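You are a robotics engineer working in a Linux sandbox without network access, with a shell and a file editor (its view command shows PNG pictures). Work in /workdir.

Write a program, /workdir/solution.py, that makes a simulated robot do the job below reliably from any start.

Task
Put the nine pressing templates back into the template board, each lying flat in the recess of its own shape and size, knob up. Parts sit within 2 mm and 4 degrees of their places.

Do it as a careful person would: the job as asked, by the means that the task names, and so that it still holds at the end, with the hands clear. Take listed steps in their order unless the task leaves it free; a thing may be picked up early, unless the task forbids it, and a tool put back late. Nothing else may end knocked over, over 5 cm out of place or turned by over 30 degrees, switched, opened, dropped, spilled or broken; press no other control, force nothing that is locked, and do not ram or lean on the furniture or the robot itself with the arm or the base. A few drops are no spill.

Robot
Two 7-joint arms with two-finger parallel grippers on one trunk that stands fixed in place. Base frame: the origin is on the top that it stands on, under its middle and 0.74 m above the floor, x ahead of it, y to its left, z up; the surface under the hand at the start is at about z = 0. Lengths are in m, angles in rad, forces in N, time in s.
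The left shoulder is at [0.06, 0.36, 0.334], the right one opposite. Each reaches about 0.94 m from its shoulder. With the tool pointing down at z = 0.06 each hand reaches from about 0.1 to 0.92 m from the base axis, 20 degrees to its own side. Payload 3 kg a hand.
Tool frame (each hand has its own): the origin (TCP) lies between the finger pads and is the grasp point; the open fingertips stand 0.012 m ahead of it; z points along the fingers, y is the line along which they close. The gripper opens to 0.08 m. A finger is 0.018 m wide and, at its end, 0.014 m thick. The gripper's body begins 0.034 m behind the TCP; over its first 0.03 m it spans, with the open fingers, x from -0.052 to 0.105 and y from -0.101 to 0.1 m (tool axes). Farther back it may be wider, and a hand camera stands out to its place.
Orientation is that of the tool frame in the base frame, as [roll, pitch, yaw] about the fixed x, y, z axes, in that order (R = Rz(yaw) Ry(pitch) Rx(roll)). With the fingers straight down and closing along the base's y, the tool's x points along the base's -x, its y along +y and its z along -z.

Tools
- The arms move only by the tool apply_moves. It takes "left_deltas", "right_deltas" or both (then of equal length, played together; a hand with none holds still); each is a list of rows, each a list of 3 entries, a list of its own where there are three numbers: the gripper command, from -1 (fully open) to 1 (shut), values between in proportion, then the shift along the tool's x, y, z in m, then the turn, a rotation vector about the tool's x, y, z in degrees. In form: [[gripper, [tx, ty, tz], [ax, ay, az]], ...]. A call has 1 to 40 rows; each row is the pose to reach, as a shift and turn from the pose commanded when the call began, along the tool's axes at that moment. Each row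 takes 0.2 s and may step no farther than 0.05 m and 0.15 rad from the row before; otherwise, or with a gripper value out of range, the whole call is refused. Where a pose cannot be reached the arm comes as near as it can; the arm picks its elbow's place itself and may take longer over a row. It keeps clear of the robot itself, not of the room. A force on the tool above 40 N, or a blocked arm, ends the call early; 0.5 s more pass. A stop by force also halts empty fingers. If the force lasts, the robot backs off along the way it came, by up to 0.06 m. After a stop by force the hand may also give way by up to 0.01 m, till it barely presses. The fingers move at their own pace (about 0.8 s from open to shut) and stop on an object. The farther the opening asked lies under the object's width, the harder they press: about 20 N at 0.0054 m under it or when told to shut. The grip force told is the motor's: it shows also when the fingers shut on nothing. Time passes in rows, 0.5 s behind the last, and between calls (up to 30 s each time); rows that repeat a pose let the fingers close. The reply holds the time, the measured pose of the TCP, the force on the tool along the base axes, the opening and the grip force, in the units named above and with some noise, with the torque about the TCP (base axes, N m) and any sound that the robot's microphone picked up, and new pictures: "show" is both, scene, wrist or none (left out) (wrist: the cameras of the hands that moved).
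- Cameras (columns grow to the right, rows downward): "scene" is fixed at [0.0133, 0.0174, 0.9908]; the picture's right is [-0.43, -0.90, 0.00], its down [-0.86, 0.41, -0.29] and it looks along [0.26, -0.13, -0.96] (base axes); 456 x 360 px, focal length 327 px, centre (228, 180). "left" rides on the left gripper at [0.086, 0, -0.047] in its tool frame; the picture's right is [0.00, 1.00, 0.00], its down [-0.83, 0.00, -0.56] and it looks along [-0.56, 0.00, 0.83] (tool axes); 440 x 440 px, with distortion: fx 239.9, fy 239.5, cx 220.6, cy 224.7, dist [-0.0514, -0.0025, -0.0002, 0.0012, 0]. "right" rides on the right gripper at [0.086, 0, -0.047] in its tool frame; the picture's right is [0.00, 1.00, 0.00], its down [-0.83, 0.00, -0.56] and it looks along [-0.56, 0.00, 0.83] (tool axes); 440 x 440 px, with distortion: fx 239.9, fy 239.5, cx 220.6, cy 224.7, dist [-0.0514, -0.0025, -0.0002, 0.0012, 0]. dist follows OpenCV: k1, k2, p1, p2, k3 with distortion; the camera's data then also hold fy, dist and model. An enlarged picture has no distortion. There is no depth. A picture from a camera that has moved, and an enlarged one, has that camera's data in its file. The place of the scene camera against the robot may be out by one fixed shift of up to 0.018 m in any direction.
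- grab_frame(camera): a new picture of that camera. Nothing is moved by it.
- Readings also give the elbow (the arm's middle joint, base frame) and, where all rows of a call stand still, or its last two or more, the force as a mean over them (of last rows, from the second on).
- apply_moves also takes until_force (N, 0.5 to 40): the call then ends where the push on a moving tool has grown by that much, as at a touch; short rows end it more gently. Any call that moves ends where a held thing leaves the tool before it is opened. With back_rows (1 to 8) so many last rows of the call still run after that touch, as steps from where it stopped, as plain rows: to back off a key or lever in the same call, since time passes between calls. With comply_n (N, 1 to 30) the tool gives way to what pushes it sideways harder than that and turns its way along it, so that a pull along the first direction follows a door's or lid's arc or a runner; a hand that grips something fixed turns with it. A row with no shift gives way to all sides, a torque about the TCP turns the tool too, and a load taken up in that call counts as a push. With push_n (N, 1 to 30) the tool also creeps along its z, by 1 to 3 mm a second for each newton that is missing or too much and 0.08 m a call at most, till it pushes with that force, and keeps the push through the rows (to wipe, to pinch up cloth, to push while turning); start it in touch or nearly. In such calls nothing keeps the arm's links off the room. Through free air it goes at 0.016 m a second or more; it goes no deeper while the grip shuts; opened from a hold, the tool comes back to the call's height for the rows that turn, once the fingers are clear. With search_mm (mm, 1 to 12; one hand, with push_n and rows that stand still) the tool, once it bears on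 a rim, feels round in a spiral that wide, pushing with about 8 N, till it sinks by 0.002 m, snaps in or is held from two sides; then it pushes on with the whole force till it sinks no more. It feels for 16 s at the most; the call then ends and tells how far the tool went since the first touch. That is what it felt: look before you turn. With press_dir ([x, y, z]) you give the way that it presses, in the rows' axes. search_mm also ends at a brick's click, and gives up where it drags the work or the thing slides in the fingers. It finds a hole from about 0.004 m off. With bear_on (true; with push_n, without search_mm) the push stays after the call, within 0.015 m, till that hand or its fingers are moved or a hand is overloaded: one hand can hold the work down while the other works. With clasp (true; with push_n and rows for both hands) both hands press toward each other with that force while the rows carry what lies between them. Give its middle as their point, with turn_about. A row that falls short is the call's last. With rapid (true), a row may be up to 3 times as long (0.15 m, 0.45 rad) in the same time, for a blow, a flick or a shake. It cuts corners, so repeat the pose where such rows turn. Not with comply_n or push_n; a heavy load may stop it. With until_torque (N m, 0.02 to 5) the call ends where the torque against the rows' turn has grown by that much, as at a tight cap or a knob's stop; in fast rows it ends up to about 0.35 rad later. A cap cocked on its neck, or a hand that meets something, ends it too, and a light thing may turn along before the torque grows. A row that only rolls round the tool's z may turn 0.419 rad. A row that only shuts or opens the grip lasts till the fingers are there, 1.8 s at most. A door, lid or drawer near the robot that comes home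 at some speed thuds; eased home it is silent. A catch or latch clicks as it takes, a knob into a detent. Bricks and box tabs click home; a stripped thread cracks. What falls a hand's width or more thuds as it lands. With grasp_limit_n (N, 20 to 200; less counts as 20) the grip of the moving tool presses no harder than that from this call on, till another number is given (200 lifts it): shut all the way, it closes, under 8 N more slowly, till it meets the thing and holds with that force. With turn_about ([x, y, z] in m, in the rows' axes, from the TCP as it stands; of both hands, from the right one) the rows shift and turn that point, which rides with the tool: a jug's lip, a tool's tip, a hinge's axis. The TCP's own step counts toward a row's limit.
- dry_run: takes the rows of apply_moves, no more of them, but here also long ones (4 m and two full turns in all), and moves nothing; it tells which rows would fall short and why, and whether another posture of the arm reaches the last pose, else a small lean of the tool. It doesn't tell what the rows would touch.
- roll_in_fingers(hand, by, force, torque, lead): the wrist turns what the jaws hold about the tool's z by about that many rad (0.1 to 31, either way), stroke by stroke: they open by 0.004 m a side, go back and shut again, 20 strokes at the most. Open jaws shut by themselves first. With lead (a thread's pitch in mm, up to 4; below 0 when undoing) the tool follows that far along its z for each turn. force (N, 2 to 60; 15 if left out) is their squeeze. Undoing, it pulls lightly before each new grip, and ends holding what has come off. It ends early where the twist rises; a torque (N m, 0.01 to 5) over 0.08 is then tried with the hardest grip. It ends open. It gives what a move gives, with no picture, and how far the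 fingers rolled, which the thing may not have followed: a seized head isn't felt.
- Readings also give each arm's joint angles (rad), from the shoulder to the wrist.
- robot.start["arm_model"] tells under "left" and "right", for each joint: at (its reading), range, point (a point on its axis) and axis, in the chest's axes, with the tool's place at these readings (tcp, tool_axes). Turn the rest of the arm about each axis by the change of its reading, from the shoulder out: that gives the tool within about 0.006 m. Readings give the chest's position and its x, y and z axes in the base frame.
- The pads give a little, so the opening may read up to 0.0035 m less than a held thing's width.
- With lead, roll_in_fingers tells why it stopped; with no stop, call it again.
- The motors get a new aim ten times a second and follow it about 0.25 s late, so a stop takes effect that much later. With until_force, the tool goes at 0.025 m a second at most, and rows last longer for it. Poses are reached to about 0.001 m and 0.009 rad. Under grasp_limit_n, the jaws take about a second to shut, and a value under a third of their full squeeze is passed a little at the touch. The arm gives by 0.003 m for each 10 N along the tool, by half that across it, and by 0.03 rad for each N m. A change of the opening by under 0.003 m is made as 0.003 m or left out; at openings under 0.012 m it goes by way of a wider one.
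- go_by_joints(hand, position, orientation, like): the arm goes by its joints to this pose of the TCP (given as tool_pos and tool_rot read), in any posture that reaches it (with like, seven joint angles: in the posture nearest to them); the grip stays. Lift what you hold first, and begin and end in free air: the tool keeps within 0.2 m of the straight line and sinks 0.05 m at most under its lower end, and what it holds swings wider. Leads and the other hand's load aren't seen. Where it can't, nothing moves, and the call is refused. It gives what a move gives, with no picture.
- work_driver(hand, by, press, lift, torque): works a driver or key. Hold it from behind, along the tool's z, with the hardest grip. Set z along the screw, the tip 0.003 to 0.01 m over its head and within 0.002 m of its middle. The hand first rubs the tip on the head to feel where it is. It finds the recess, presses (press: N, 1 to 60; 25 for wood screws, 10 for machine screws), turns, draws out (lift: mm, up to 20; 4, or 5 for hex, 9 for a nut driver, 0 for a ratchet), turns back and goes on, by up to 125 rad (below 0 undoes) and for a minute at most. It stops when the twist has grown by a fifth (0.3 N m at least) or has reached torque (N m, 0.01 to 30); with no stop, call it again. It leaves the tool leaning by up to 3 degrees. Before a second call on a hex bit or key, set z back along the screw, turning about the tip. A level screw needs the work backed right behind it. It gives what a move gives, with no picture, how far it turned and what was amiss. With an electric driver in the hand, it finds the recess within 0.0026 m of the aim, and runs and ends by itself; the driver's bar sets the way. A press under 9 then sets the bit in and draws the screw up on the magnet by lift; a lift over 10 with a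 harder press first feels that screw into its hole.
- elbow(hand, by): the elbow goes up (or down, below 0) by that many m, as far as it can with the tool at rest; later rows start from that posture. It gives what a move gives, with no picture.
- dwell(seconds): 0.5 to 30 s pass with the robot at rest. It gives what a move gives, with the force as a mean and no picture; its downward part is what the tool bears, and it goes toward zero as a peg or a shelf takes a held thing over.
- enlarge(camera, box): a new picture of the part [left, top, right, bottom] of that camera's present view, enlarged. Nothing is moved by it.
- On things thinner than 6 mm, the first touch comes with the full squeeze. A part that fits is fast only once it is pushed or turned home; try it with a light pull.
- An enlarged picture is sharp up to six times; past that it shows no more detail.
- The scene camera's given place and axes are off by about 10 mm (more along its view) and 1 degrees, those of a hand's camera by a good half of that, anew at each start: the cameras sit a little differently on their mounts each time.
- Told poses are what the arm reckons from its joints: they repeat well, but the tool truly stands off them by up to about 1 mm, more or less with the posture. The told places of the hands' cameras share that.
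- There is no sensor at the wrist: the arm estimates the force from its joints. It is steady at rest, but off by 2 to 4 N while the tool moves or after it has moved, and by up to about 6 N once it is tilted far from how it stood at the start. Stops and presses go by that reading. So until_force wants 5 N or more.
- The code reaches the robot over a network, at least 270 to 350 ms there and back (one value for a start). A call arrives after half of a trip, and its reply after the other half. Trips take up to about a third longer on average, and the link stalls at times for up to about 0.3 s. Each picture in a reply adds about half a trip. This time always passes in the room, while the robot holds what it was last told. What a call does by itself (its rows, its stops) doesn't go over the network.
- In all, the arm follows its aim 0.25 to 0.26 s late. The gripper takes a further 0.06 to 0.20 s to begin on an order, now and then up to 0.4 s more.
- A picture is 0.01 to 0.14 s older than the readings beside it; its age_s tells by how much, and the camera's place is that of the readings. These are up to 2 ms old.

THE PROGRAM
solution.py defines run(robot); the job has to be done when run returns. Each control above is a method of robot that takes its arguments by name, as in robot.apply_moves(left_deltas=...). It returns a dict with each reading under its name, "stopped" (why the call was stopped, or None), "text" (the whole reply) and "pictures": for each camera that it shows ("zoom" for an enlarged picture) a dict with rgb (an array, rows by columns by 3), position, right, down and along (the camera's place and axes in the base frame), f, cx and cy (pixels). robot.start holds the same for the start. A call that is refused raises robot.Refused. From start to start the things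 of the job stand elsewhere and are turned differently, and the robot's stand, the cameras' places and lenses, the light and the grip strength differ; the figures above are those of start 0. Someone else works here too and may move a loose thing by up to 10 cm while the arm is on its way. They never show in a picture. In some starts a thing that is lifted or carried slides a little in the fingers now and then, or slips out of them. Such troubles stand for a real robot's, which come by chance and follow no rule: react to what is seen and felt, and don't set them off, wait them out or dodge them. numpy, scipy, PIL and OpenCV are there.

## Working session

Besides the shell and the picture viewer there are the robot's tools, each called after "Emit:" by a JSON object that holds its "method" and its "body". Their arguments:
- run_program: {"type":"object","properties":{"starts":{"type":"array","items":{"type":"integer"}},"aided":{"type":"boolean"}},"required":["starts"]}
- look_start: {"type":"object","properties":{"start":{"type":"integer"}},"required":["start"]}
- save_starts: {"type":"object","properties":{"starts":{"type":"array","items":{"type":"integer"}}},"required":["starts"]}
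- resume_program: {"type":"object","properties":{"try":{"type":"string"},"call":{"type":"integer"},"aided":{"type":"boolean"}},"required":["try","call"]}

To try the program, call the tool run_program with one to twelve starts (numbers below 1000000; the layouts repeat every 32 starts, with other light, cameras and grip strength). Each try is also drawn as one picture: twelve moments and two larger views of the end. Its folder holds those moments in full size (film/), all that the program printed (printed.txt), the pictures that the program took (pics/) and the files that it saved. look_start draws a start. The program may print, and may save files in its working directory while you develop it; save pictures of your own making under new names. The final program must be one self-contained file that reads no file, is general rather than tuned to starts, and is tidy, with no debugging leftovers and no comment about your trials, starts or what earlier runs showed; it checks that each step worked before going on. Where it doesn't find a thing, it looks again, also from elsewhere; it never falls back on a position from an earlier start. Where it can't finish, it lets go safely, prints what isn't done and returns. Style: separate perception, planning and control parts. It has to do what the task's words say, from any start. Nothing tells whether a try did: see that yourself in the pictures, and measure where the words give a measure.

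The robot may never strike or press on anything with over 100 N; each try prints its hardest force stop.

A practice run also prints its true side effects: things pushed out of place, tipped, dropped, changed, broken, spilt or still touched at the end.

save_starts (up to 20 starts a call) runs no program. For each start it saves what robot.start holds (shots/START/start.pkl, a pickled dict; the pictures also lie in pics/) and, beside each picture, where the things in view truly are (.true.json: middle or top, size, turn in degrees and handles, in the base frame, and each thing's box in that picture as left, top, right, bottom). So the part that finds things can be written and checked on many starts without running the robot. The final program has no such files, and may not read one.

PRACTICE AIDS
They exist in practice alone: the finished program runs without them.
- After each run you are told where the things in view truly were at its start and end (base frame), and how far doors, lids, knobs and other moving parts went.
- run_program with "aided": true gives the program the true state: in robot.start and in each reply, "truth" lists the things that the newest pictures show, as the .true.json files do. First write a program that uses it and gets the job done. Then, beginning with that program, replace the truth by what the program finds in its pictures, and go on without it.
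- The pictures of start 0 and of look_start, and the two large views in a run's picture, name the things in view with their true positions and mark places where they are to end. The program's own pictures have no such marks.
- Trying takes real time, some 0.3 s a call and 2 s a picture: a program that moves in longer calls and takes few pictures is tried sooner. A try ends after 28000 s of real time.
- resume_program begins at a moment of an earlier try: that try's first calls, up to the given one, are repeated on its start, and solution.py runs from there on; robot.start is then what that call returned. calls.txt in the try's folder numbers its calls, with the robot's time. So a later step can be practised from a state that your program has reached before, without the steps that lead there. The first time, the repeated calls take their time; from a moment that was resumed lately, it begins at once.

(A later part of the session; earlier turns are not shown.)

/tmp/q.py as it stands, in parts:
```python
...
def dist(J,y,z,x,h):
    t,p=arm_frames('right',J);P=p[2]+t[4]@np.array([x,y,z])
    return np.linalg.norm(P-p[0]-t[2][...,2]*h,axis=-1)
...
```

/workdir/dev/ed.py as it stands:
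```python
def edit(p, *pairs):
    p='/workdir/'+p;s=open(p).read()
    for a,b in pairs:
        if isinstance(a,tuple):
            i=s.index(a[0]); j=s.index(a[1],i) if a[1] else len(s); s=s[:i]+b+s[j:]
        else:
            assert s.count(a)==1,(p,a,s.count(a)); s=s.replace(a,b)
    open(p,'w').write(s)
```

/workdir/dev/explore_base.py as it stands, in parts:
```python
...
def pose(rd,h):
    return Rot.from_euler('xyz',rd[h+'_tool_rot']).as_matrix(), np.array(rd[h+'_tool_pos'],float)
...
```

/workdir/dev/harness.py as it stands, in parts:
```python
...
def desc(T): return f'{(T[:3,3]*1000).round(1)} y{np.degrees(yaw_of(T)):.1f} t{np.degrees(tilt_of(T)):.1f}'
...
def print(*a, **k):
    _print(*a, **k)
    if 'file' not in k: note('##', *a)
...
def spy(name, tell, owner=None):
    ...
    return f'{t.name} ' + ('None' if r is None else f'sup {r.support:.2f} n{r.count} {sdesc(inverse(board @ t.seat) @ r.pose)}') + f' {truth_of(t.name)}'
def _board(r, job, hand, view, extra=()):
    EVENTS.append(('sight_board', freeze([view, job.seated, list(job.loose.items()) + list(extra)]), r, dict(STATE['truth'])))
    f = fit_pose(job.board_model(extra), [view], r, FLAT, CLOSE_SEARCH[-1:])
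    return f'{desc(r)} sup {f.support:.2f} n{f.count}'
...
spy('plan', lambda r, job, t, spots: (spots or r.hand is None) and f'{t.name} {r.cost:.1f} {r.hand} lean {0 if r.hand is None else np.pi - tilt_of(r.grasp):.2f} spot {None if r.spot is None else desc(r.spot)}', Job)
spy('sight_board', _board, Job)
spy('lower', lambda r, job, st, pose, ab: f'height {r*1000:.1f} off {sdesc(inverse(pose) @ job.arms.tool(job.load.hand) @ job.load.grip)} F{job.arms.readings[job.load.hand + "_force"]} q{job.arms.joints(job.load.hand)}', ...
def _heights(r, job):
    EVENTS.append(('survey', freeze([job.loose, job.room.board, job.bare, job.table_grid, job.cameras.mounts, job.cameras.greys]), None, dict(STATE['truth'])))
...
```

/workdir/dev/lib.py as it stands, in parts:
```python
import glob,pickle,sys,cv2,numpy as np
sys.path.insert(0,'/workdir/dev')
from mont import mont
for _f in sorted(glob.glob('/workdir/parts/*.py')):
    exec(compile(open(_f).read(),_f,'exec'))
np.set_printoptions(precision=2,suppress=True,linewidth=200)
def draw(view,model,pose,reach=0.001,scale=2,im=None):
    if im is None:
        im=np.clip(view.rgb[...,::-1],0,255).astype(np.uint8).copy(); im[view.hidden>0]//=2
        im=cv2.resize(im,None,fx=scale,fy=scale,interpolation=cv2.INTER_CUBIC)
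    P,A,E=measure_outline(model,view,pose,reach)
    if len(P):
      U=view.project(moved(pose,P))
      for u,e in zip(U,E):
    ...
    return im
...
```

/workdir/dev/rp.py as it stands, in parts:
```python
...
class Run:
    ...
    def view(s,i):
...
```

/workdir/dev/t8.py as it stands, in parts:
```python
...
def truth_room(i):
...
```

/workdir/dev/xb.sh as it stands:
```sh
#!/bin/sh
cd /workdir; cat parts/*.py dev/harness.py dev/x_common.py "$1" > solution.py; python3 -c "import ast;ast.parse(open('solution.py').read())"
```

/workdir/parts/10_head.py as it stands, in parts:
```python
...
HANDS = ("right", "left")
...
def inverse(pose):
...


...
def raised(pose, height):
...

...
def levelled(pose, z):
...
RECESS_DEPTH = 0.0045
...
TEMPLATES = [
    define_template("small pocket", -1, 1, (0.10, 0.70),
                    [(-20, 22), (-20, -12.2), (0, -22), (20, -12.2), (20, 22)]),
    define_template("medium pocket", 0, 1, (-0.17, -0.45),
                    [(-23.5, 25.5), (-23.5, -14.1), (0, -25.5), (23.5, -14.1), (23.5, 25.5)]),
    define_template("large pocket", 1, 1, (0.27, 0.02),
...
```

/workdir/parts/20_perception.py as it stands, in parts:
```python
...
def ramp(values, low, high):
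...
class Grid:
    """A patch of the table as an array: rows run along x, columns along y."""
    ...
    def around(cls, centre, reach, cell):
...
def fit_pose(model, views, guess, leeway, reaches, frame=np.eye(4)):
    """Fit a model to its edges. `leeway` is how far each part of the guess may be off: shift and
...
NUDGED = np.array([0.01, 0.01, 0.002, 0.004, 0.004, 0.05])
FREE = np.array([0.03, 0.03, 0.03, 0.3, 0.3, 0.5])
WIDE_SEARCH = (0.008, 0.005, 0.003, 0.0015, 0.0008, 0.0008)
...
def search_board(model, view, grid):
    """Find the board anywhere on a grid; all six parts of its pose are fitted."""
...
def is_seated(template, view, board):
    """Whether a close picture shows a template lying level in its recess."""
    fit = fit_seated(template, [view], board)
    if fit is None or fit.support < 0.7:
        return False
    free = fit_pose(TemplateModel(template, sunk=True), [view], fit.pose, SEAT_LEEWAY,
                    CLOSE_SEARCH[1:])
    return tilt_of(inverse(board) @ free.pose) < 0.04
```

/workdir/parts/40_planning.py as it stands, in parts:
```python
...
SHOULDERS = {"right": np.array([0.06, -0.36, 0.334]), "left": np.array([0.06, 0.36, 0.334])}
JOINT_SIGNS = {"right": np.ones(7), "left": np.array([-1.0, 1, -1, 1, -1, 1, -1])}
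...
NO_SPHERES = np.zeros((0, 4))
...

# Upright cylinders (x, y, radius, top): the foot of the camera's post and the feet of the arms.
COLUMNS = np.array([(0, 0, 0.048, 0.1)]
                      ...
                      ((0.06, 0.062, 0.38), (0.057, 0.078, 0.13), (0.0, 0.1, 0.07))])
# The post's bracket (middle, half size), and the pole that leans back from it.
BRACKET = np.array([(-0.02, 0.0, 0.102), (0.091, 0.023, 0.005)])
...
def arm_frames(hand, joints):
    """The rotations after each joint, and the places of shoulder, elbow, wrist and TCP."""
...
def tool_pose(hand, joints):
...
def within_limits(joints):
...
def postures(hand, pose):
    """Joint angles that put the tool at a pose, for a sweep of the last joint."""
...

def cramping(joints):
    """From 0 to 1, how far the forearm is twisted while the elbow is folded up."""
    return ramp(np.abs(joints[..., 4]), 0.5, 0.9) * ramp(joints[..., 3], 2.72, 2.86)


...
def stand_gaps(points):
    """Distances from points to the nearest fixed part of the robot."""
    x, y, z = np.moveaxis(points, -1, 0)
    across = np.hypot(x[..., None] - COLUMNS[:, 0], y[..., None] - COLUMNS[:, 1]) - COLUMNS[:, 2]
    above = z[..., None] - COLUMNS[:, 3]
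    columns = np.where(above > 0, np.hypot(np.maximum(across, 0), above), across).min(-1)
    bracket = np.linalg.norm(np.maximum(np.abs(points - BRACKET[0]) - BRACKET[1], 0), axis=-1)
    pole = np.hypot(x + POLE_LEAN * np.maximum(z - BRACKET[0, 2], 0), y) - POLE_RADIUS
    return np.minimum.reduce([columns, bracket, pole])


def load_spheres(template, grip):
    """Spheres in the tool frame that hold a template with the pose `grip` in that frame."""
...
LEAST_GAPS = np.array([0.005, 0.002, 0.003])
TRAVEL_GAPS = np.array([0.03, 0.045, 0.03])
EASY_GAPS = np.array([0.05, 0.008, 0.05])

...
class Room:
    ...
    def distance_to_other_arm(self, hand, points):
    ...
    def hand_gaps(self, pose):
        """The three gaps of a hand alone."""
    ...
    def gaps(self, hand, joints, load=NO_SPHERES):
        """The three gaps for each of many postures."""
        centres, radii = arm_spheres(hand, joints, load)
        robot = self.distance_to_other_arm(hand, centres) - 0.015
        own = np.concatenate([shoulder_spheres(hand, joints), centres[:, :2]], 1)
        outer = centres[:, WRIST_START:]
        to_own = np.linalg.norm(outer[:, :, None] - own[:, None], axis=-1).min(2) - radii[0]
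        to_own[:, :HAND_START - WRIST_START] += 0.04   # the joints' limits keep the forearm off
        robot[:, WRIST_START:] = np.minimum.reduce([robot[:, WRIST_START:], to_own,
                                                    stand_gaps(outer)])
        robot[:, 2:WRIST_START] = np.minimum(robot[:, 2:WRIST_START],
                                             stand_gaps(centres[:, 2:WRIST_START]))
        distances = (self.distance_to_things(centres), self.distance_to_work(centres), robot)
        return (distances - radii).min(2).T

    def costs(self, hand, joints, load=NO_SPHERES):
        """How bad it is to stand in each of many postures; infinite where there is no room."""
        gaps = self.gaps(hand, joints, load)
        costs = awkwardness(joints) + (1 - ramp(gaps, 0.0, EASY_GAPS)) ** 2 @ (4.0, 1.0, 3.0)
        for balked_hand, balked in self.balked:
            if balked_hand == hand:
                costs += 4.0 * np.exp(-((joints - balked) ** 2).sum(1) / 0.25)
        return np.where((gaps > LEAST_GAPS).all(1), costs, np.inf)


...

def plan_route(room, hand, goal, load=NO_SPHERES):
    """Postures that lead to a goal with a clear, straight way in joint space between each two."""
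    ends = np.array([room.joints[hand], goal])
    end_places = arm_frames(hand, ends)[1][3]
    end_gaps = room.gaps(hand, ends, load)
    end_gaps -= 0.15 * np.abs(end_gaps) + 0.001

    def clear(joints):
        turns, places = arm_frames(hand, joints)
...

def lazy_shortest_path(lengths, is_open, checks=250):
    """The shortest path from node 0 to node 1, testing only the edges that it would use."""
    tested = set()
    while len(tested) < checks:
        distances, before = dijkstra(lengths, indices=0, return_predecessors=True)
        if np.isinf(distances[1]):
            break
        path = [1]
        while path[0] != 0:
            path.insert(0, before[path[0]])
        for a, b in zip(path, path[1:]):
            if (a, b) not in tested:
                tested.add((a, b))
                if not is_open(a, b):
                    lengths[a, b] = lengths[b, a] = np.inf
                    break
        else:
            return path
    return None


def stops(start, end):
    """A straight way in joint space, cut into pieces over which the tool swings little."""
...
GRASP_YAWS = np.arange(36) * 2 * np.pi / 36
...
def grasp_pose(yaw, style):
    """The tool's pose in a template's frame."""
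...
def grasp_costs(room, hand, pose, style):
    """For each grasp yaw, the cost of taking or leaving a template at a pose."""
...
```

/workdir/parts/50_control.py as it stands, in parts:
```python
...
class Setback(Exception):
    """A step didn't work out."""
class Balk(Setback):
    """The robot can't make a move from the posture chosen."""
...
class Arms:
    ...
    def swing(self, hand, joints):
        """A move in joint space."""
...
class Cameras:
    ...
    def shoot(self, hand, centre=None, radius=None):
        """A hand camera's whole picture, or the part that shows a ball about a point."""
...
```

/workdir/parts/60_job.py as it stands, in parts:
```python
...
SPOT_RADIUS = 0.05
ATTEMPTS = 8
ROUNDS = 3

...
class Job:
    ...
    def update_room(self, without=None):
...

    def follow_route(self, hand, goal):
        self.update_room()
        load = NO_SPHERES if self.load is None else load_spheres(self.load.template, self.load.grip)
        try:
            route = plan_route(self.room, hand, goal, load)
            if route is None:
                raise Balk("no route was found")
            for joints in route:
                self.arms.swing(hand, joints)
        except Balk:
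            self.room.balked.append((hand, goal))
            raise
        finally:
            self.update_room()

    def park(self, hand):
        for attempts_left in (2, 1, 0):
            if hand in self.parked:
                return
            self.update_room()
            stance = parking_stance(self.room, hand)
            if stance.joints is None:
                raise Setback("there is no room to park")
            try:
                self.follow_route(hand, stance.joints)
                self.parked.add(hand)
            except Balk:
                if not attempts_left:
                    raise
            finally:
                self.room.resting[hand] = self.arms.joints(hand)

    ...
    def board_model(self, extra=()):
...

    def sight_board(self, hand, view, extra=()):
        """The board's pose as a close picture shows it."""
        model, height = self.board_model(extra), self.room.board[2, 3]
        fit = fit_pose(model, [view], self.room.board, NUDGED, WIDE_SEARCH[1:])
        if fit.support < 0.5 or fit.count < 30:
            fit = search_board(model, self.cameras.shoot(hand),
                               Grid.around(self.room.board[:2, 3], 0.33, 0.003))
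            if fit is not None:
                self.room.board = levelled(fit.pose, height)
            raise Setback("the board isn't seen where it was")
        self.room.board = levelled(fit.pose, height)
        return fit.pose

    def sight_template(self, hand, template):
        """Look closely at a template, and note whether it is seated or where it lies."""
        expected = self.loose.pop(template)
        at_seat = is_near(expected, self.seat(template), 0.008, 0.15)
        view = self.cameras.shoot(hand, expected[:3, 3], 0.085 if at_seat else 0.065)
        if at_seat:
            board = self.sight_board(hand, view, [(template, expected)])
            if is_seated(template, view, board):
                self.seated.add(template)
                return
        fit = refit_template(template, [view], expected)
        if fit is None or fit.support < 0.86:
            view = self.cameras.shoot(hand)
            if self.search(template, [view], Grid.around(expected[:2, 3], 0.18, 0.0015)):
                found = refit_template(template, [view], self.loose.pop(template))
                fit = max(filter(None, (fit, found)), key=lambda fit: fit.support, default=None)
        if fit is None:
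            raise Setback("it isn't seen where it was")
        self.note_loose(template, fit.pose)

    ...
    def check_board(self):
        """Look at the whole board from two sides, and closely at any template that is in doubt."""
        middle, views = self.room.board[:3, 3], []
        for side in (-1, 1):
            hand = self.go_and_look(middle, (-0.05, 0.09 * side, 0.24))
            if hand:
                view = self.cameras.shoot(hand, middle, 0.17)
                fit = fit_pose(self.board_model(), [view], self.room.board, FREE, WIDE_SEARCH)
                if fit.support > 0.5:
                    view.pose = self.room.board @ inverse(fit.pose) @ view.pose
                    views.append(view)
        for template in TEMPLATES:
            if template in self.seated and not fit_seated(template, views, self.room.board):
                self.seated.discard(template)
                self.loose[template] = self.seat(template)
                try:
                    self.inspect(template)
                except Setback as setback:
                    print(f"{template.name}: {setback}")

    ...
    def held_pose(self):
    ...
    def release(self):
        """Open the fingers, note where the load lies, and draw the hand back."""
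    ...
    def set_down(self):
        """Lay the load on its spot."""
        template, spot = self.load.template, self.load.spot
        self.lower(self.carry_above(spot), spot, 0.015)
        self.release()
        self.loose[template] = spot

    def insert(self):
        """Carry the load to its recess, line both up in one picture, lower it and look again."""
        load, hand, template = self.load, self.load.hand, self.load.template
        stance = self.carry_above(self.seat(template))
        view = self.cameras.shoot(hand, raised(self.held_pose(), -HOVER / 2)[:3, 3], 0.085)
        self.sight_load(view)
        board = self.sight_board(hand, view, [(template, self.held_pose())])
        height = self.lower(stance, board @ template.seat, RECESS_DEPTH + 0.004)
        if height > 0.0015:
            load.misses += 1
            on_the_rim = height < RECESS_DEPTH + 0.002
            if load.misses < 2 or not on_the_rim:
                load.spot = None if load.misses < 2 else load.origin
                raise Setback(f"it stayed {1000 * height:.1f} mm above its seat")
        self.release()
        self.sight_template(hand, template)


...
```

View /workdir/view/a.png

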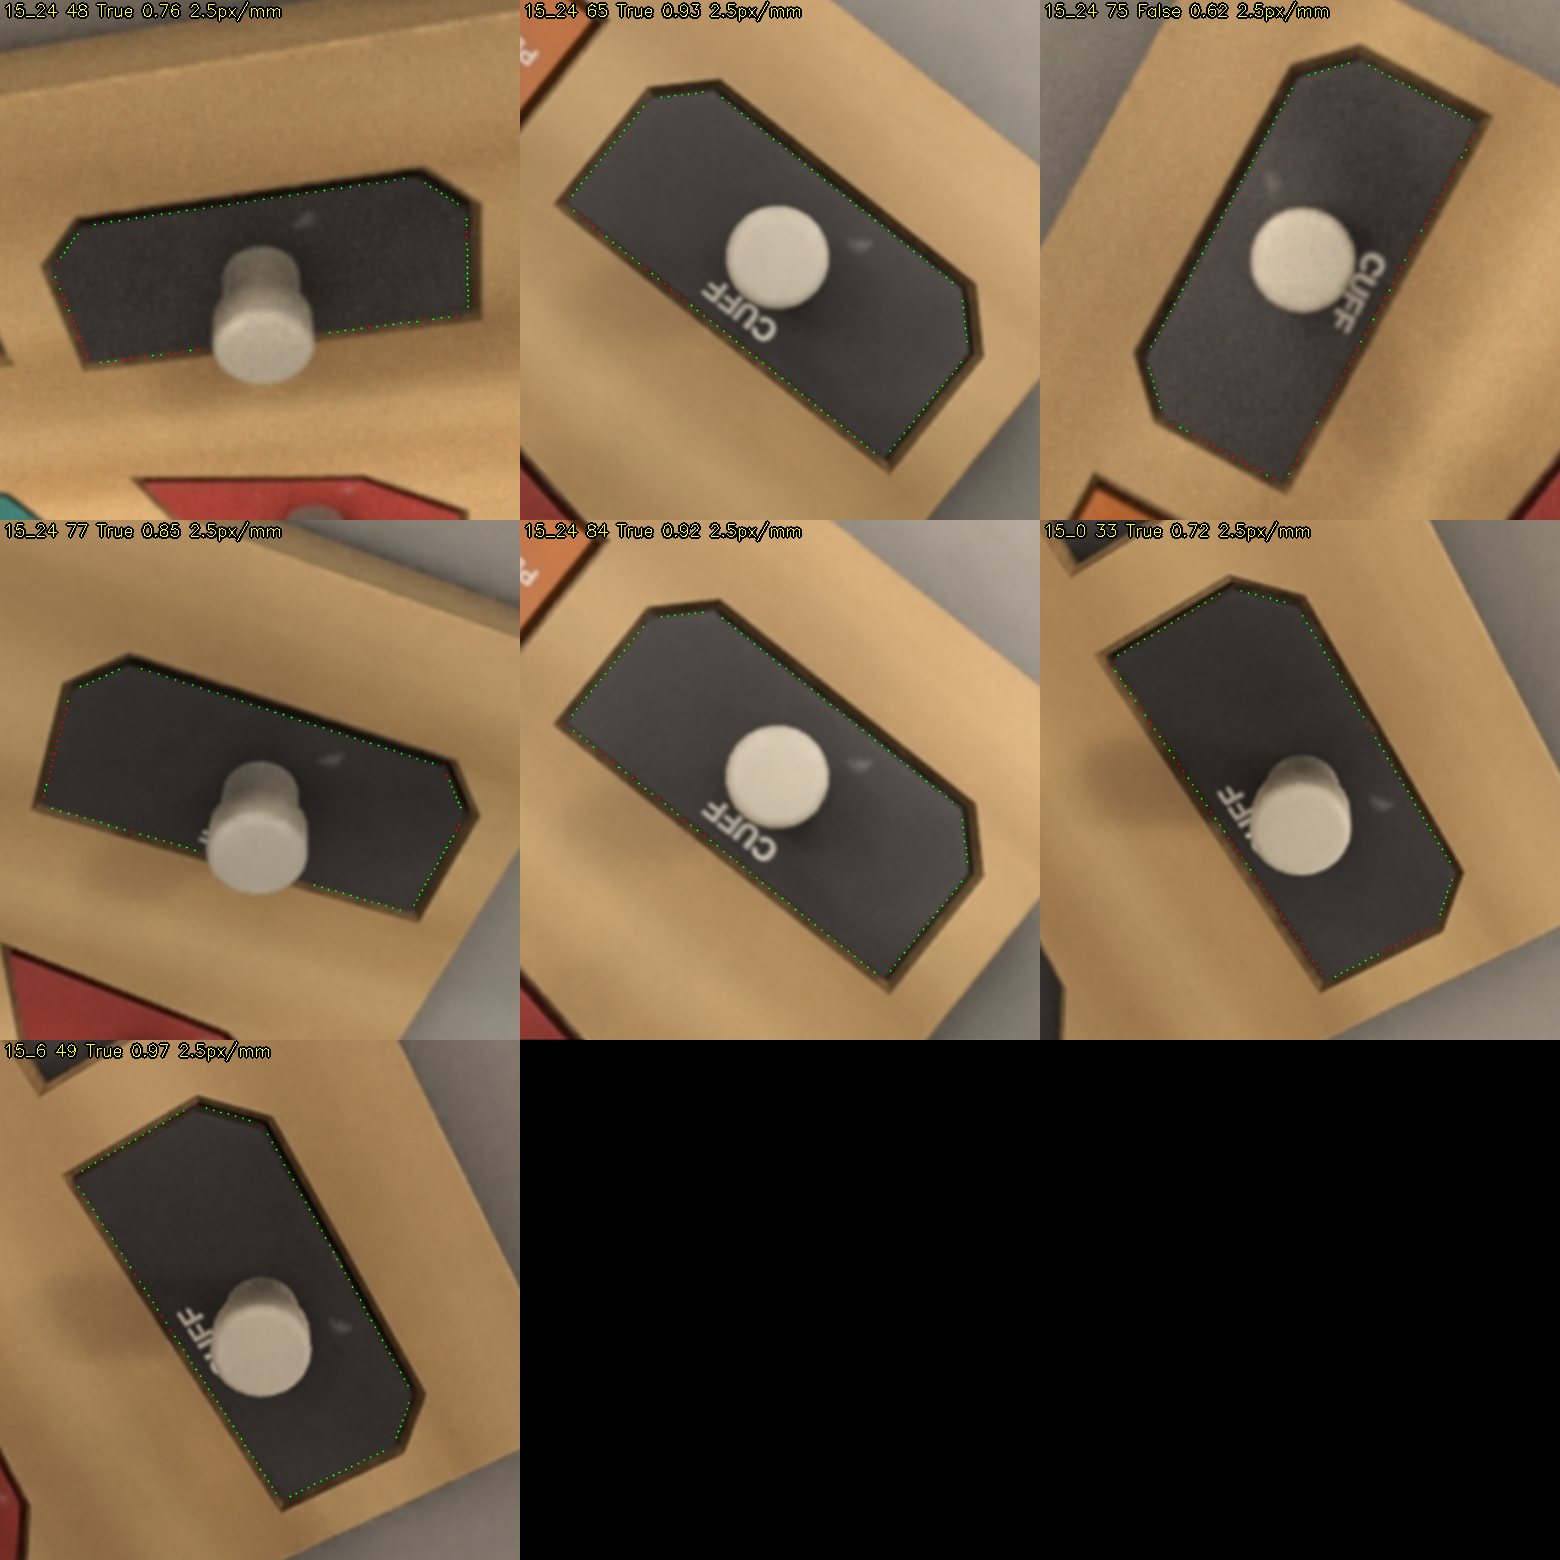

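```bash
cd /workdir/dev && python3 - <<'EOF'
from ed import edit
edit('parts/40_planning.py',
 (("# Upright cylinders","# The post's bracket"),'''# The robot keeps its arms this far from each other and from their feet.
BODY_MARGIN = 0.03
# Upright cylinders (x, y, radius, top, margin): the foot of the camera's post and those of the arms.
COLUMNS = np.array([(0, 0, 0.048, 0.1, 0)]
                   + [(x, y, r, top, BODY_MARGIN) for y in (-0.36, 0.36) for x, r, top in
                      ((0.06, 0.062, 0.38), (0.057, 0.077, 0.13), (0.0, 0.1, 0.07))])
'''),
 ("    columns = np.where(above > 0, np.hypot(np.maximum(across, 0), above), across).min(-1)\n",
  "    columns = np.where(above > 0, np.hypot(np.maximum(across, 0), above), across) - COLUMNS[:, 4]\n"),
 ("np.minimum.reduce([columns, bracket, pole])","np.minimum.reduce([columns.min(-1), bracket, pole])"),
 ("def cramping(joints):",'''def dexterity(hand, joints):
    """The least singular value of the arm's Jacobian: zero where the tool loses a way to move."""
    turns, (shoulder, elbow, wrist, tcp) = arm_frames(hand, joints)
    axes = np.stack([turn[..., 1 if k % 2 else 2] for k, turn in enumerate(turns)], -2)
    levers = tcp[..., None, :] - np.stack([shoulder] * 3 + [elbow, wrist, wrist, tcp], -2)
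    jacobian = np.concatenate([np.cross(axes, levers), 0.3 * axes], -1)
    return np.linalg.svd(jacobian, compute_uv=False)[..., -1]


def cramping(joints):'''),
 ("TRAVEL_GAPS = np.array([0.03, 0.045, 0.03])\nEASY_GAPS = np.array([0.05, 0.008, 0.05])","TRAVEL_GAPS = np.array([0.03, 0.045, 0.025])\nEASY_GAPS = np.array([0.05, 0.008, 0.035])\nFAIR_DEXTERITY = 0.025"),
 ("self.distance_to_other_arm(hand, centres) - 0.015","self.distance_to_other_arm(hand, centres) - BODY_MARGIN - 0.003"),
 ("        for balked_hand, balked in self.balked:","        costs += 2.0 * (1 - ramp(dexterity(hand, joints), 0.0, FAIR_DEXTERITY))\n        for balked_hand, balked in self.balked:"),
 (("def plan_route(","def lazy_shortest_path"),'''def plan_route(room, hand, goal, load, refused):
    """Postures that lead to a goal with a clear, straight way in joint space between each two.
    `refused` holds the (from, to) that the robot wouldn't do; the more of them there are, the
    farther the route keeps from singular postures."""
    ends = np.array([room.joints[hand], goal])
    end_places = arm_frames(hand, ends)[1][3]
    wanted = np.r_[TRAVEL_GAPS, FAIR_DEXTERITY * min(len(refused) / 3, 1)]

    def margins(joints):
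        return np.c_[room.gaps(hand, joints, load), dexterity(hand, joints)]

    at_ends = margins(ends)
    at_ends -= 0.15 * np.abs(at_ends) + 0.001

    def clear(joints):
        turns, places = arm_frames(hand, joints)
        away = cdist(places[3], end_places) + 0.05 * cdist(joints, ends, "chebyshev")
        needed = (at_ends + 0.12 * np.maximum(away[:, :, None] - 0.05, 0)).min(1)
        return ((margins(joints) >= np.minimum(needed, wanted)).all(1) & (turns[6][:, 2, 2] < -0.3)
                & (cramping(joints) <= max(cramping(ends).max(), 0.3)))

    def is_open(start, end):
        halts = [start] + stops(start, end)
        if any(np.abs(np.subtract(move, other)).max() < 0.25
               for move in zip(halts, halts[1:]) for other in refused):
            return False
        return clear(np.linspace(start, end, 3 + int(np.abs(end - start).max() / 0.03))).all()

    nodes = ends
    random = np.random.default_rng([len(room.balked), len(refused)])
    for spread in (0.0, 0.1, 0.3, 0.6, 1.0):
        if spread:
            extra = route_samples(hand, ends, spread, random)
            nodes = np.r_[nodes, extra[clear(extra)]]
        path = lazy_shortest_path(cdist(nodes, nodes) + 0.5, lambda a, b: is_open(nodes[a], nodes[b]))
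        if path:
            return [stop for a, b in zip(path, path[1:]) for stop in stops(nodes[a], nodes[b])]
    return None


def route_samples(hand, ends, spread, random):
    """Postures near the straight way between two: raised, untwisted, and scattered."""
    samples = []
    for joints in ends:
        reach = tool_pose(hand, joints)[:2, 3] - SHOULDERS[hand][:2]
        facing = JOINT_SIGNS[hand][0] * math.atan2(reach[1], reach[0])
        for twist in (0.0, joints[4]):
            bend = 0.75 * math.cos(twist) ** 3 if math.cos(twist) > 0 else 0.45 * math.cos(twist)
            samples.append(np.array([facing, 0.2 - spread, 0.0, 2.3, twist, bend, joints[6]]))
            samples.append(np.array([facing, 0.35, 0.0, 2.5 - spread, twist, 0.45, joints[6]]))
    for joints in np.linspace(*ends, 7):
        for height in np.array([0.4, 1.0]) * spread ** 0.5 * 0.35:
            higher = postures(hand, raised(tool_pose(hand, joints), height))
            samples += list(higher[np.argsort(np.linalg.norm(higher - joints, axis=1))[:1]])
    seeds = np.r_[ends, np.reshape(samples, (-1, 7))]
    scattered = seeds[random.integers(len(seeds), size=40)] + random.normal(0, spread, (40, 7))
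    samples = np.r_[seeds[2:], scattered]
    return samples[within_limits(samples)]


'''))
edit('parts/60_job.py',
 (("    def follow_route","    def park"),'''    def follow_route(self, hand, goal):
        """Bring an arm into a posture, by another route where the robot refuses a move."""
        load = NO_SPHERES if self.load is None else load_spheres(self.load.template, self.load.grip)
        refused = []
        while len(refused) < REFUSALS:
            self.update_room()
            route = plan_route(self.room, hand, goal, load, refused)
            if route is None:
                break
            try:
                for joints in route:
                    self.arms.swing(hand, joints)
                return
            except Balk:
                refused.append((self.arms.joints(hand), joints))
        self.room.balked.append((hand, goal))
        raise Balk("no route was found")

'''),
 ("ATTEMPTS = 8\n","REFUSALS = 7\nATTEMPTS = 8\n"),
 (("    def sight_board(","    def sight_template"),'''    def sight_board(self, view, extra):
        """The board's pose as a close picture shows it; None if it shows too little of it."""
        fit = fit_pose(self.board_model(extra), [view], self.room.board, NUDGED, WIDE_SEARCH[1:])
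        if fit.support < 0.5 or fit.count < 30:
            return None
        self.room.board = levelled(fit.pose, self.room.board[2, 3])
        return fit.pose

    def search_moved_board(self, view):
        """The board's pose in a wide picture, wherever near its old place it is; else None."""
        grid = Grid.around(self.room.board[:2, 3], 0.33, 0.003)
        fit = search_board(self.board_model(), view, grid)
        if fit is not None and math.dist(fit.pose[:2, 3], self.room.board[:2, 3]) > 0.003:
            self.room.board = levelled(fit.pose, self.room.board[2, 3])
        return fit and fit.pose

'''),
 ('''            board = self.sight_board(hand, view, [(template, expected)])
            if is_seated(template, view, board):''','''            board = self.sight_board(view, [(template, expected)])
            if is_seated(template, view, self.room.board if board is None else board):'''),
 ('''                view = self.cameras.shoot(hand, middle, 0.17)
                fit = fit_pose(self.board_model(), [view], self.room.board, FREE, WIDE_SEARCH)
                if fit.support > 0.5:
                    view.pose = self.room.board @ inverse(fit.pose) @ view.pose
''','''                view = self.cameras.shoot(hand, middle, 0.2)
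                seen = self.search_moved_board(view)
                if seen is not None:
                    view.pose = self.room.board @ inverse(seen) @ view.pose
'''),
 ('''        board = self.sight_board(hand, view, [(template, self.held_pose())])
''','''        board = self.sight_board(view, [(template, self.held_pose())])
        if board is None:
            self.search_moved_board(self.cameras.shoot(hand))
            raise Setback("the board isn't seen where it was")
'''),
 (("        if height > 0.0015:","        self.release()\n        self.sight_template"),'''        if height > 0.7 * RECESS_DEPTH:
            load.misses += 1
            on_the_rim = height < 1.8 * RECESS_DEPTH
            if load.misses < 2 or not on_the_rim:
                load.spot = None if load.misses < 2 else load.origin
                raise Setback(f"it stayed {1000 * height:.1f} mm above its seat")
'''))
edit('parts/20_perception.py',
 ("    if fit is None or fit.support < 0.7:\n","    if fit is None or fit.support < (0.6 if template.is_black else 0.8):\n"))
edit('dev/harness.py',
 ("def _board(r, job, hand, view, extra=()):\n","def _board(r, job, view, extra=()):\n    if r is None: return 'None'\n"),
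 ("spy('sight_board', _board, Job)","spy('sight_board', _board, Job)\nspy('search_moved_board', lambda r, *a: 'None' if r is None else desc(r), Job)\nspy('plan_route', lambda r, room, h, g, l, ref: (r is None or len(ref)) and f'{h} refused {len(ref)} stops {r and len(r)} from {room.joints[h]} to {g}')"))
EOF
cat t8.py
```

```text
from lib import *
from layouts import things
import time
def truth_room(i):
    T=things(i);P=ROOM_GRID.points();H=np.zeros(ROOM_GRID.shape)
    for n,t in T.items():
        if n.endswith(' template') or n=='template board': continue
        loc=(P-t['centre'][:2])@rot_z(np.radians(t['yaw']))[:2,:2];s=np.array(t['size'])
        ins=(np.abs(loc)<s[:2]/2+0.005).all(-1);top=t['foot_top_z'][1]
        h=np.clip((loc[...,1]+s[1]/2+0.005)*1.43,0,top) if 'leaflet' in n else top
        H=np.maximum(H,ins*h)
    H[P[...,0]>0.78]=0.5
    r=Room();r.set_heights(H);b=T['template board'];r.board=flat_pose(*b['centre'][:2],0.019,np.radians(b['yaw']))
    s=pickle.load(open(f'shots/{i}/start.pkl','rb'));r.joints={h:np.array(s[h+'_joint angles']) for h in HANDS}
    r.resting=dict(r.joints)
    for h in HANDS: r.resting[h]=r.joints[h]=parking_stance(r,h).joints
    poses={t:flat_pose(*T[t.name+' template']['centre'][:2],0,np.radians(T[t.name+' template']['yaw'])) for t in TEMPLATES if t.name+' template' in T}
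    return r,poses
if __name__=='__main__':
  for i in map(int,sys.argv[1:]):
    r,poses=truth_room(i);print('start',i,r.board[:2,3],len(poses))
    for t,p in poses.items():
        t0=time.time();r.knobs=np.array([moved(q,(0,0,0.016)) for u,q in poses.items() if u is not t])
        spots=[flat_pose(*q[:2,3],0,0) for u,q in poses.items() if u is not t]
        keep=r.knobs;tr=plan_transfer(r,p,r.board@t.seat,[]);t1=time.time()
        if tr.hand is None:
            r.knobs=keep[:0];tr=plan_transfer(r,p,r.board@t.seat,spots)
        if tr.hand is None: print('  ',t.name,'NONE',p[:2,3]);continue
        a=stance_above(r,tr.hand,p@tr.grasp);b=stance_above(r,tr.hand,(r.board@t.seat if tr.spot is None else tr.spot)@tr.grasp)
        home=r.joints[tr.hand];r1=plan_route(r,tr.hand,a.joints);r.joints[tr.hand]=a.joints;r2=plan_route(r,tr.hand,b.joints,load_spheres(t,inverse(tr.grasp)));r.joints[tr.hand]=home
        if tr.cost>5.5 or not r1 or not r2: print('  ',t.name[:8].ljust(8),p[:2,3],f'{tr.cost:.1f}',tr.hand,'lean',round(np.pi-tilt_of(tr.grasp),2),'SPOT' if tr.spot is not None else '',a.joints,r.gaps(tr.hand,a.joints[None])[0]*100,r1 and len(r1),r2 and len(r2),f'{t1-t0:.1f} {time.time()-t1:.1f}')
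```

```bash
cd /workdir/dev && python3 - <<'EOF'
s=open('t8.py').read()
s=s.replace("r1=plan_route(r,tr.hand,a.joints);","r1=plan_route(r,tr.hand,a.joints,NO_SPHERES,[]);")
s=s.replace("r2=plan_route(r,tr.hand,b.joints,load_spheres(t,inverse(tr.grasp)));","L=load_spheres(t,inverse(tr.grasp));r2=plan_route(r,tr.hand,b.joints,L,[]);r3=plan_route(r,tr.hand,b.joints,L,[(np.ones(7)*9,)*2]*3);")
s=s.replace("or not r2:","or not r2 or not r3:").replace("r2 and len(r2),","r2 and len(r2),r3 and len(r3),")
open('t8.py','w').write(s)
EOF
(python3 t8.py $(seq 0 15) > /tmp/t8a.txt 2>&1 &) ; timeout 560 python3 t8.py $(seq 16 31) > /tmp/t8b.txt 2>&1; sleep 15; cat /tmp/t8a.txt /tmp/t8b.txt | cut -c1-170
```

```text
Traceback (most recent call last):
  File "/workdir/dev/t8.py", line 21, in <module>
    r,poses=truth_room(i);print('start',i,r.board[:2,3],len(poses))
            ~~~~~~~~~~^^^
  File "/workdir/dev/t8.py", line 5, in truth_room
    T=things(i);P=ROOM_GRID.points();H=np.zeros(ROOM_GRID.shape)
  File "/workdir/dev/layouts.py", line 8, in things
    for t in json.load(open(f'shots/{i}/pics/000_{c}.true.json'))['things']: seen.setdefault(t['name'],t)
                       ~~~~^^^^^^^^^^^^^^^^^^^^^^^^^^^^^^^^^^^^^
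FileNotFoundError: [Errno 2] No such file or directory: 'shots/0/pics/000_scene.true.json'
Traceback (most recent call last):
  File "/workdir/dev/t8.py", line 21, in <module>
    r,poses=truth_room(i);print('start',i,r.board[:2,3],len(poses))
            ~~~~~~~~~~^^^
  File "/workdir/dev/t8.py", line 5, in truth_room
    T=things(i);P=ROOM_GRID.points();H=np.zeros(ROOM_GRID.shape)
  File "/workdir/dev/layouts.py", line 8, in things
    for t in json.load(open(f'shots/{i}/pics/000_{c}.true.json'))['things']: seen.setdefault(t['name'],t)
                       ~~~~^^^^^^^^^^^^^^^^^^^^^^^^^^^^^^^^^^^^^
FileNotFoundError: [Errno 2] No such file or directory: 'shots/16/pics/000_scene.true.json'
```

```bash
cd /workdir && export OMP_NUM_THREADS=1 OPENBLAS_NUM_THREADS=1; (timeout 570 python3 -u dev/t8.py $(seq 0 15) > /tmp/t8a.txt 2>&1 &) ; timeout 560 python3 -u dev/t8.py $(seq 16 31) > /tmp/t8b.txt 2>&1; sleep 10; cat /tmp/t8a.txt /tmp/t8b.txt | cut -c1-170
```

```text
start 0 [ 0.4  -0.12] 9
   round po [0.1  0.04] 5.8 right lean 0.36 SPOT [ 0.72  0.28  0.59  2.5   0.18  0.66 -2.47] [31.85  7.32  4.69] 1 1 1 0.9 4.7
start 1 [ 0.41 -0.11] 9
   red coll [ 0.16 -0.25] 6.7 left lean 0.36 SPOT [ 0.73  0.6   0.59  2.16 -0.02  0.28 -1.05] [27.03  7.32  4.07] 2 2 2 0.6 4.5
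start 2 [ 0.4 -0.1] 9
   large po [ 0.1  -0.22] 6.8 left lean 0.36 SPOT [ 1.07  0.45  0.34  2.41 -0.21 -0.02 -0.22] [34.76  7.32  3.85] 2 2 2 0.6 3.2
start 3 [ 0.41 -0.2 ] 9
start 4 [ 0.36 -0.13] 9
start 5 [ 0.35 -0.1 ] 9
   large po [ 0.2  -0.35] 7.6 left lean 0.36 SPOT [ 0.7   1.22  0.92  1.2  -0.57  1.16 -1.67] [13.42  7.32  2.44] 3 2 2 0.6 2.6
start 6 [ 0.4  -0.42] 8
   large po [ 0.17 -0.49] 5.6 right lean 0.2  [-1.02  0.2   0.41  2.75  2.81 -0.42  0.03] [26.51  7.45  3.46] 2 3 None 0.7 8.2
   flap     [ 0.21 -0.38] 7.6 right lean 0.2  [ 0.53  0.22 -0.76  2.79 -2.8  -0.42 -0.4 ] [22.26  7.45  2.13] 2 3 4 0.9 4.6
start 7 [ 0.41 -0.08] 9
start 8 [ 0.4  -0.32] 9
   small po [ 0.15 -0.53] 3.5 right lean 0.25  [-1.14  0.25  0.42  2.7   2.66 -0.49 -3.17] [23.21  7.46  3.84] 2 3 None 1.0 6.9
   red coll [ 0.17 -0.26] 6.8 left lean 0.36 SPOT [ 0.75  0.62  0.57  2.11  0.03  0.35 -1.2 ] [19.26  7.28  4.  ] 2 2 2 1.0 4.2
start 9 [ 0.41 -0.07] 9
   green co [0.1  0.04] 6.2 right lean 0.36 SPOT [ 0.69  0.26  0.62  2.54  0.24  0.62 -2.42] [23.43  7.32  4.31] 1 1 1 1.1 6.4
start 10 [ 0.4 -0.1] 9
start 11 [ 0.4  -0.12] 9
start 12 [ 0.32 -0.45] 9
   medium p [ 0.24 -0.24] 2.8 right lean 0.25  [ 0.49  0.25 -0.34  2.69 -2.52 -0.47 -2.9 ] [15.05  6.42  3.63] 2 3 None 2.4 5.7
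   flap NONE [ 0.13 -0.46]
start 13 [ 0.38 -0.1 ] 9
   large pocket NONE [ 0.06 -0.22]
start 14 [ 0.4  -0.17] 9
   small po [ 0.23 -0.47] 3.7 right lean 0.25  [-0.47  0.26 -0.46  2.68 -2.63 -0.5  -3.12] [15.13  7.46  4.37] 2 3 None 1.7 10.2
   flap     [0.1  0.02] 7.4 right lean 0.36 SPOT [ 0.36  0.23  0.92  2.68  0.38  0.46 -2.22] [17.38  7.32  4.19] 1 1 1 1.1 2.8
start 15 [ 0.41 -0.14] 8
start 16 [ 0.38 -0.1 ] 9
start 17 [ 0.39 -0.14] 9
   small po [ 0.21 -0.36] 6.9 left lean 0.36 SPOT [ 0.72  1.21  0.88  1.19 -0.52  1.13 -1.65] [15.41  7.32  2.48] 2 2 2 0.6 5.0
start 18 [ 0.4  -0.16] 9
   cuff     [ 0.19 -0.3 ] 7.0 left lean 0.36 SPOT [ 0.71  0.74  0.6   1.91 -0.12  0.47 -1.15] [21.59  6.81  3.41] 2 2 2 0.6 4.8
start 19 [ 0.39 -0.13] 9
   large po [ 0.22 -0.37] 5.5 left lean 0.2  [ 0.72  1.41  1.19  1.03 -1.02  1.34 -1.65] [17.02  7.45  0.43] 3 2 2 1.7 0.1
start 20 [ 0.4  -0.12] 9
   large pocket NONE [ 0.18 -0.32]
start 21 [ 0.41 -0.11] 9
start 22 [ 0.4  -0.13] 9
start 23 [ 0.39 -0.24] 9
   large po [ 0.22 -0.47] 3.1 right lean 0.25  [-0.84  0.29  0.6   2.68  2.57 -0.52 -3.07] [17.82  7.25  4.67] 2 4 None 1.7 8.7
start 24 [ 0.4  -0.14] 9
   medium p [ 0.09 -0.  ] 8.0 right lean 0.5 SPOT [ 0.53  0.2   0.7   2.65  0.53  0.65 -2.52] [29.62  6.91  4.52] 1 2 2 0.8 4.3
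   large po [ 0.19 -0.36] 8.7 left lean 0.5 SPOT [ 0.84  1.15  0.66  1.13 -0.14  1.17 -1.87] [14.63  7.18  2.89] 2 2 2 0.8 3.8
start 25 [ 0.4  -0.09] 9
   placket NONE [ 0.1  -0.24]
start 26 [ 0.4  -0.23] 9
   large po [ 0.24 -0.47] 2.8 right lean 0.25  [-0.71  0.29  0.54  2.67  2.53 -0.52 -3.17] [15.44  7.46  4.94] 2 3 None 2.2 5.2
start 27 [ 0.36 -0.14] 9
   large po [ 0.24 -0.42] 3.8 right lean 0.2  [ 0.24  0.29 -0.75  2.69 -2.71 -0.48 -0.4 ] [10.08  7.45  5.48] 2 3 None 2.5 9.3
start 28 [ 0.41 -0.13] 9
   green co [ 0.09 -0.05] 6.5 right lean 0.5 SPOT [0.36 0.15 0.84 2.71 0.43 0.71 0.5 ] [22.42  7.38  4.02] 1 1 1 1.0 4.8
start 29 [ 0.39 -0.28] 9
   small po [ 0.21 -0.42] 6.5 right lean 0.2  [-0.12  0.19 -0.47  2.76 -2.82 -0.42 -0.1 ] [24.64  6.72  2.91] 2 3 None 0.9 6.4
   large po [ 0.13 -0.54] 4.0 right lean 0.2  [-0.79  0.26 -0.63  2.7  -2.7  -0.47 -0.2 ] [22.55  7.45  5.26] 2 3 None 1.5 7.2
start 30 [ 0.4  -0.17] 9
start 31 [ 0.4  -0.12] 9
```

```bash
cd /workdir && cat > dev/t9.py <<'EOF'
from t8 import *
cases=[(12,'flap'),(13,'large pocket'),(20,'large pocket'),(25,'placket'),(24,'large pocket'),(1,'red collar')]
for i,name in cases:
    r,poses=truth_room(i);t=[u for u in TEMPLATES if u.name==name][0];p=poses[t]
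    r.knobs=np.zeros((0,3))
    print(i,name,p[:2,3]*1000,np.hypot(p[0,3]-.057,p[1,3]+.36), 'parked',r.resting['right'])
    for style in ((-0.5,0.005,0),(-0.56,0.006,0),(0.5,-0.002,0),(0.75,-0.002,0),(0.9,-0.002,0),(1.0,-0.002,0)):
        hg=np.array([r.hand_gaps(p@grasp_pose(y,style)) for y in GRASP_YAWS]);k=hg[:,2].argmax()
        txt=f'   {style[0]:5.2f} hand gaps {hg[k]*1000} n{(hg>LEAST_GAPS).all(1).sum()}'
        for h in HANDS:
            c=grasp_costs(r,h,p,style);best=-1;nn=0
            for y in GRASP_YAWS[(hg>LEAST_GAPS).all(1)]:
                J=postures(h,p@grasp_pose(y,style));nn+=len(J)
                if len(J): best=max(best,r.gaps(h,J)[:,2].max())
            txt+=f' | {h} cost {c.min():.1f} n{nn} robotgap {best*1000:.0f}'
        print(txt)
EOF
PYTHONPATH=dev python3 dev/t9.py
```

```text
Traceback (most recent call last):
  File "/workdir/dev/t9.py", line 1, in <module>
    from t8 import *
  File "/workdir/dev/t8.py", line 1, in <module>
    from lib import *
  File "/workdir/dev/lib.py", line 1, in <module>
    import glob,pickle,sys,cv2,numpy as np
ModuleNotFoundError: No module named 'cv2'
```

```bash
cd /workdir && python3 dev/t9.py
```

```text
12 flap [ 133. -464.] 0.128809937504837 parked [-0.48 -0.57 -0.05  2.34 -0.03  1.38  0.03]
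   -0.50 hand gaps [364.11 -11.7    2.56] n0 | right cost inf n0 robotgap -1000 | left cost inf n0 robotgap -1000
   -0.56 hand gaps [366.33 -18.19   7.11] n0 | right cost inf n0 robotgap -1000 | left cost inf n0 robotgap -1000
    0.50 hand gaps [320.19   8.79 -25.26] n0 | right cost inf n0 robotgap -1000 | left cost inf n0 robotgap -1000
    0.75 hand gaps [317.04  -1.8  -13.75] n0 | right cost inf n0 robotgap -1000 | left cost inf n0 robotgap -1000
    0.90 hand gaps [408.82   7.3   -5.22] n0 | right cost inf n0 robotgap -1000 | left cost inf n0 robotgap -1000
    1.00 hand gaps [374.01  -0.88   3.23] n0 | right cost inf n0 robotgap -1000 | left cost inf n0 robotgap -1000
13 large pocket [  57. -223.] 0.13699999999999998 parked [-0.37 -0.58 -0.15  2.33 -0.08  1.38  0.08]
   -0.50 hand gaps [357.04   6.77   1.36] n0 | right cost inf n0 robotgap -1000 | left cost inf n0 robotgap -1000
   -0.56 hand gaps [357.85  -0.23   5.64] n0 | right cost inf n0 robotgap -1000 | left cost inf n0 robotgap -1000
    0.50 hand gaps [342.87   8.79 -16.63] n0 | right cost inf n0 robotgap -1000 | left cost inf n0 robotgap -1000
    0.75 hand gaps [338.69   8.67  -4.21] n0 | right cost inf n0 robotgap -1000 | left cost inf n0 robotgap -1000
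    0.90 hand gaps [349.24   7.3    2.36] n0 | right cost inf n0 robotgap -1000 | left cost inf n0 robotgap -1000
    1.00 hand gaps [360.62   0.71   9.87] n0 | right cost inf n0 robotgap -1000 | left cost inf n0 robotgap -1000
20 large pocket [ 176. -318.] 0.1261942946412396 parked [-0.37 -0.58 -0.15  2.33 -0.08  1.38  0.08]
   -0.50 hand gaps [188.98   6.77  -0.45] n0 | right cost inf n0 robotgap -1000 | left cost inf n0 robotgap -1000
   -0.56 hand gaps [183.59  -0.23   4.1 ] n0 | right cost inf n0 robotgap -1000 | left cost inf n0 robotgap -1000
    0.50 hand gaps [211.58   8.79 -27.33] n0 | right cost inf n0 robotgap -1000 | left cost inf n0 robotgap -1000
    0.75 hand gaps [168.16   8.67 -14.79] n0 | right cost inf n0 robotgap -1000 | left cost inf n0 robotgap -1000
    0.90 hand gaps [139.85   7.3   -7.69] n0 | right cost inf n0 robotgap -1000 | left cost inf n0 robotgap -1000
    1.00 hand gaps [164.94   0.71   0.6 ] n0 | right cost inf n0 robotgap -1000 | left cost inf n0 robotgap -1000
25 placket [  97. -238.] 0.12839003076563227 parked [-0.37 -0.58 -0.15  2.33 -0.08  1.38  0.08]
   -0.50 hand gaps [326.58   6.77   1.97] n0 | right cost inf n0 robotgap -1000 | left cost inf n0 robotgap -1000
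   -0.56 hand gaps [327.89  -0.23   6.51] n0 | right cost inf n0 robotgap -1000 | left cost inf n0 robotgap -1000
    0.50 hand gaps [302.39   8.79 -26.39] n0 | right cost inf n0 robotgap -1000 | left cost inf n0 robotgap -1000
    0.75 hand gaps [294.57   8.67 -14.48] n0 | right cost inf n0 robotgap -1000 | left cost inf n0 robotgap -1000
    0.90 hand gaps [281.73   7.3   -5.97] n0 | right cost inf n0 robotgap -1000 | left cost inf n0 robotgap -1000
    1.00 hand gaps [328.01   0.71   2.8 ] n0 | right cost inf n0 robotgap -1000 | left cost inf n0 robotgap -1000
24 large pocket [ 191. -356.] 0.13405968819895114 parked [-0.48 -0.57 -0.05  2.34 -0.03  1.38  0.03]
   -0.50 hand gaps [146.71   6.77   7.88] n7 | right cost inf n418 robotgap 8 | left cost 1.9 n372 robotgap 8
   -0.56 hand gaps [138.72  -0.23  12.42] n0 | right cost inf n0 robotgap -1000 | left cost inf n0 robotgap -1000
    0.50 hand gaps [188.23   8.79 -17.41] n0 | right cost inf n0 robotgap -1000 | left cost inf n0 robotgap -1000
    0.75 hand gaps [157.6    8.67  -7.3 ] n0 | right cost inf n0 robotgap -1000 | left cost inf n0 robotgap -1000
    0.90 hand gaps [121.54   7.3    0.08] n0 | right cost inf n0 robotgap -1000 | left cost inf n0 robotgap -1000
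    1.00 hand gaps [126.9    0.71   8.48] n0 | right cost inf n0 robotgap -1000 | left cost inf n0 robotgap -1000
1 red collar [ 162. -252.] 0.1506286825275983 parked [-0.37 -0.58 -0.15  2.33 -0.08  1.38  0.08]
   -0.50 hand gaps [248.52   6.77  23.96] n8 | right cost 5.6 n422 robotgap 24 | left cost 0.9 n1774 robotgap 24
   -0.56 hand gaps [248.53  -0.23  28.51] n0 | right cost inf n0 robotgap -1000 | left cost inf n0 robotgap -1000
    0.50 hand gaps [251.88   8.79  -5.89] n0 | right cost inf n0 robotgap -1000 | left cost inf n0 robotgap -1000
    0.75 hand gaps [236.99   8.67   7.25] n4 | right cost 2.0 n522 robotgap 7 | left cost 1.8 n615 robotgap 7
    0.90 hand gaps [273.65   7.3   16.55] n12 | right cost 0.8 n1626 robotgap 17 | left cost 1.3 n1859 robotgap 17
    1.00 hand gaps [237.43   0.71  25.04] n0 | right cost inf n0 robotgap -1000 | left cost inf n0 robotgap -1000
```

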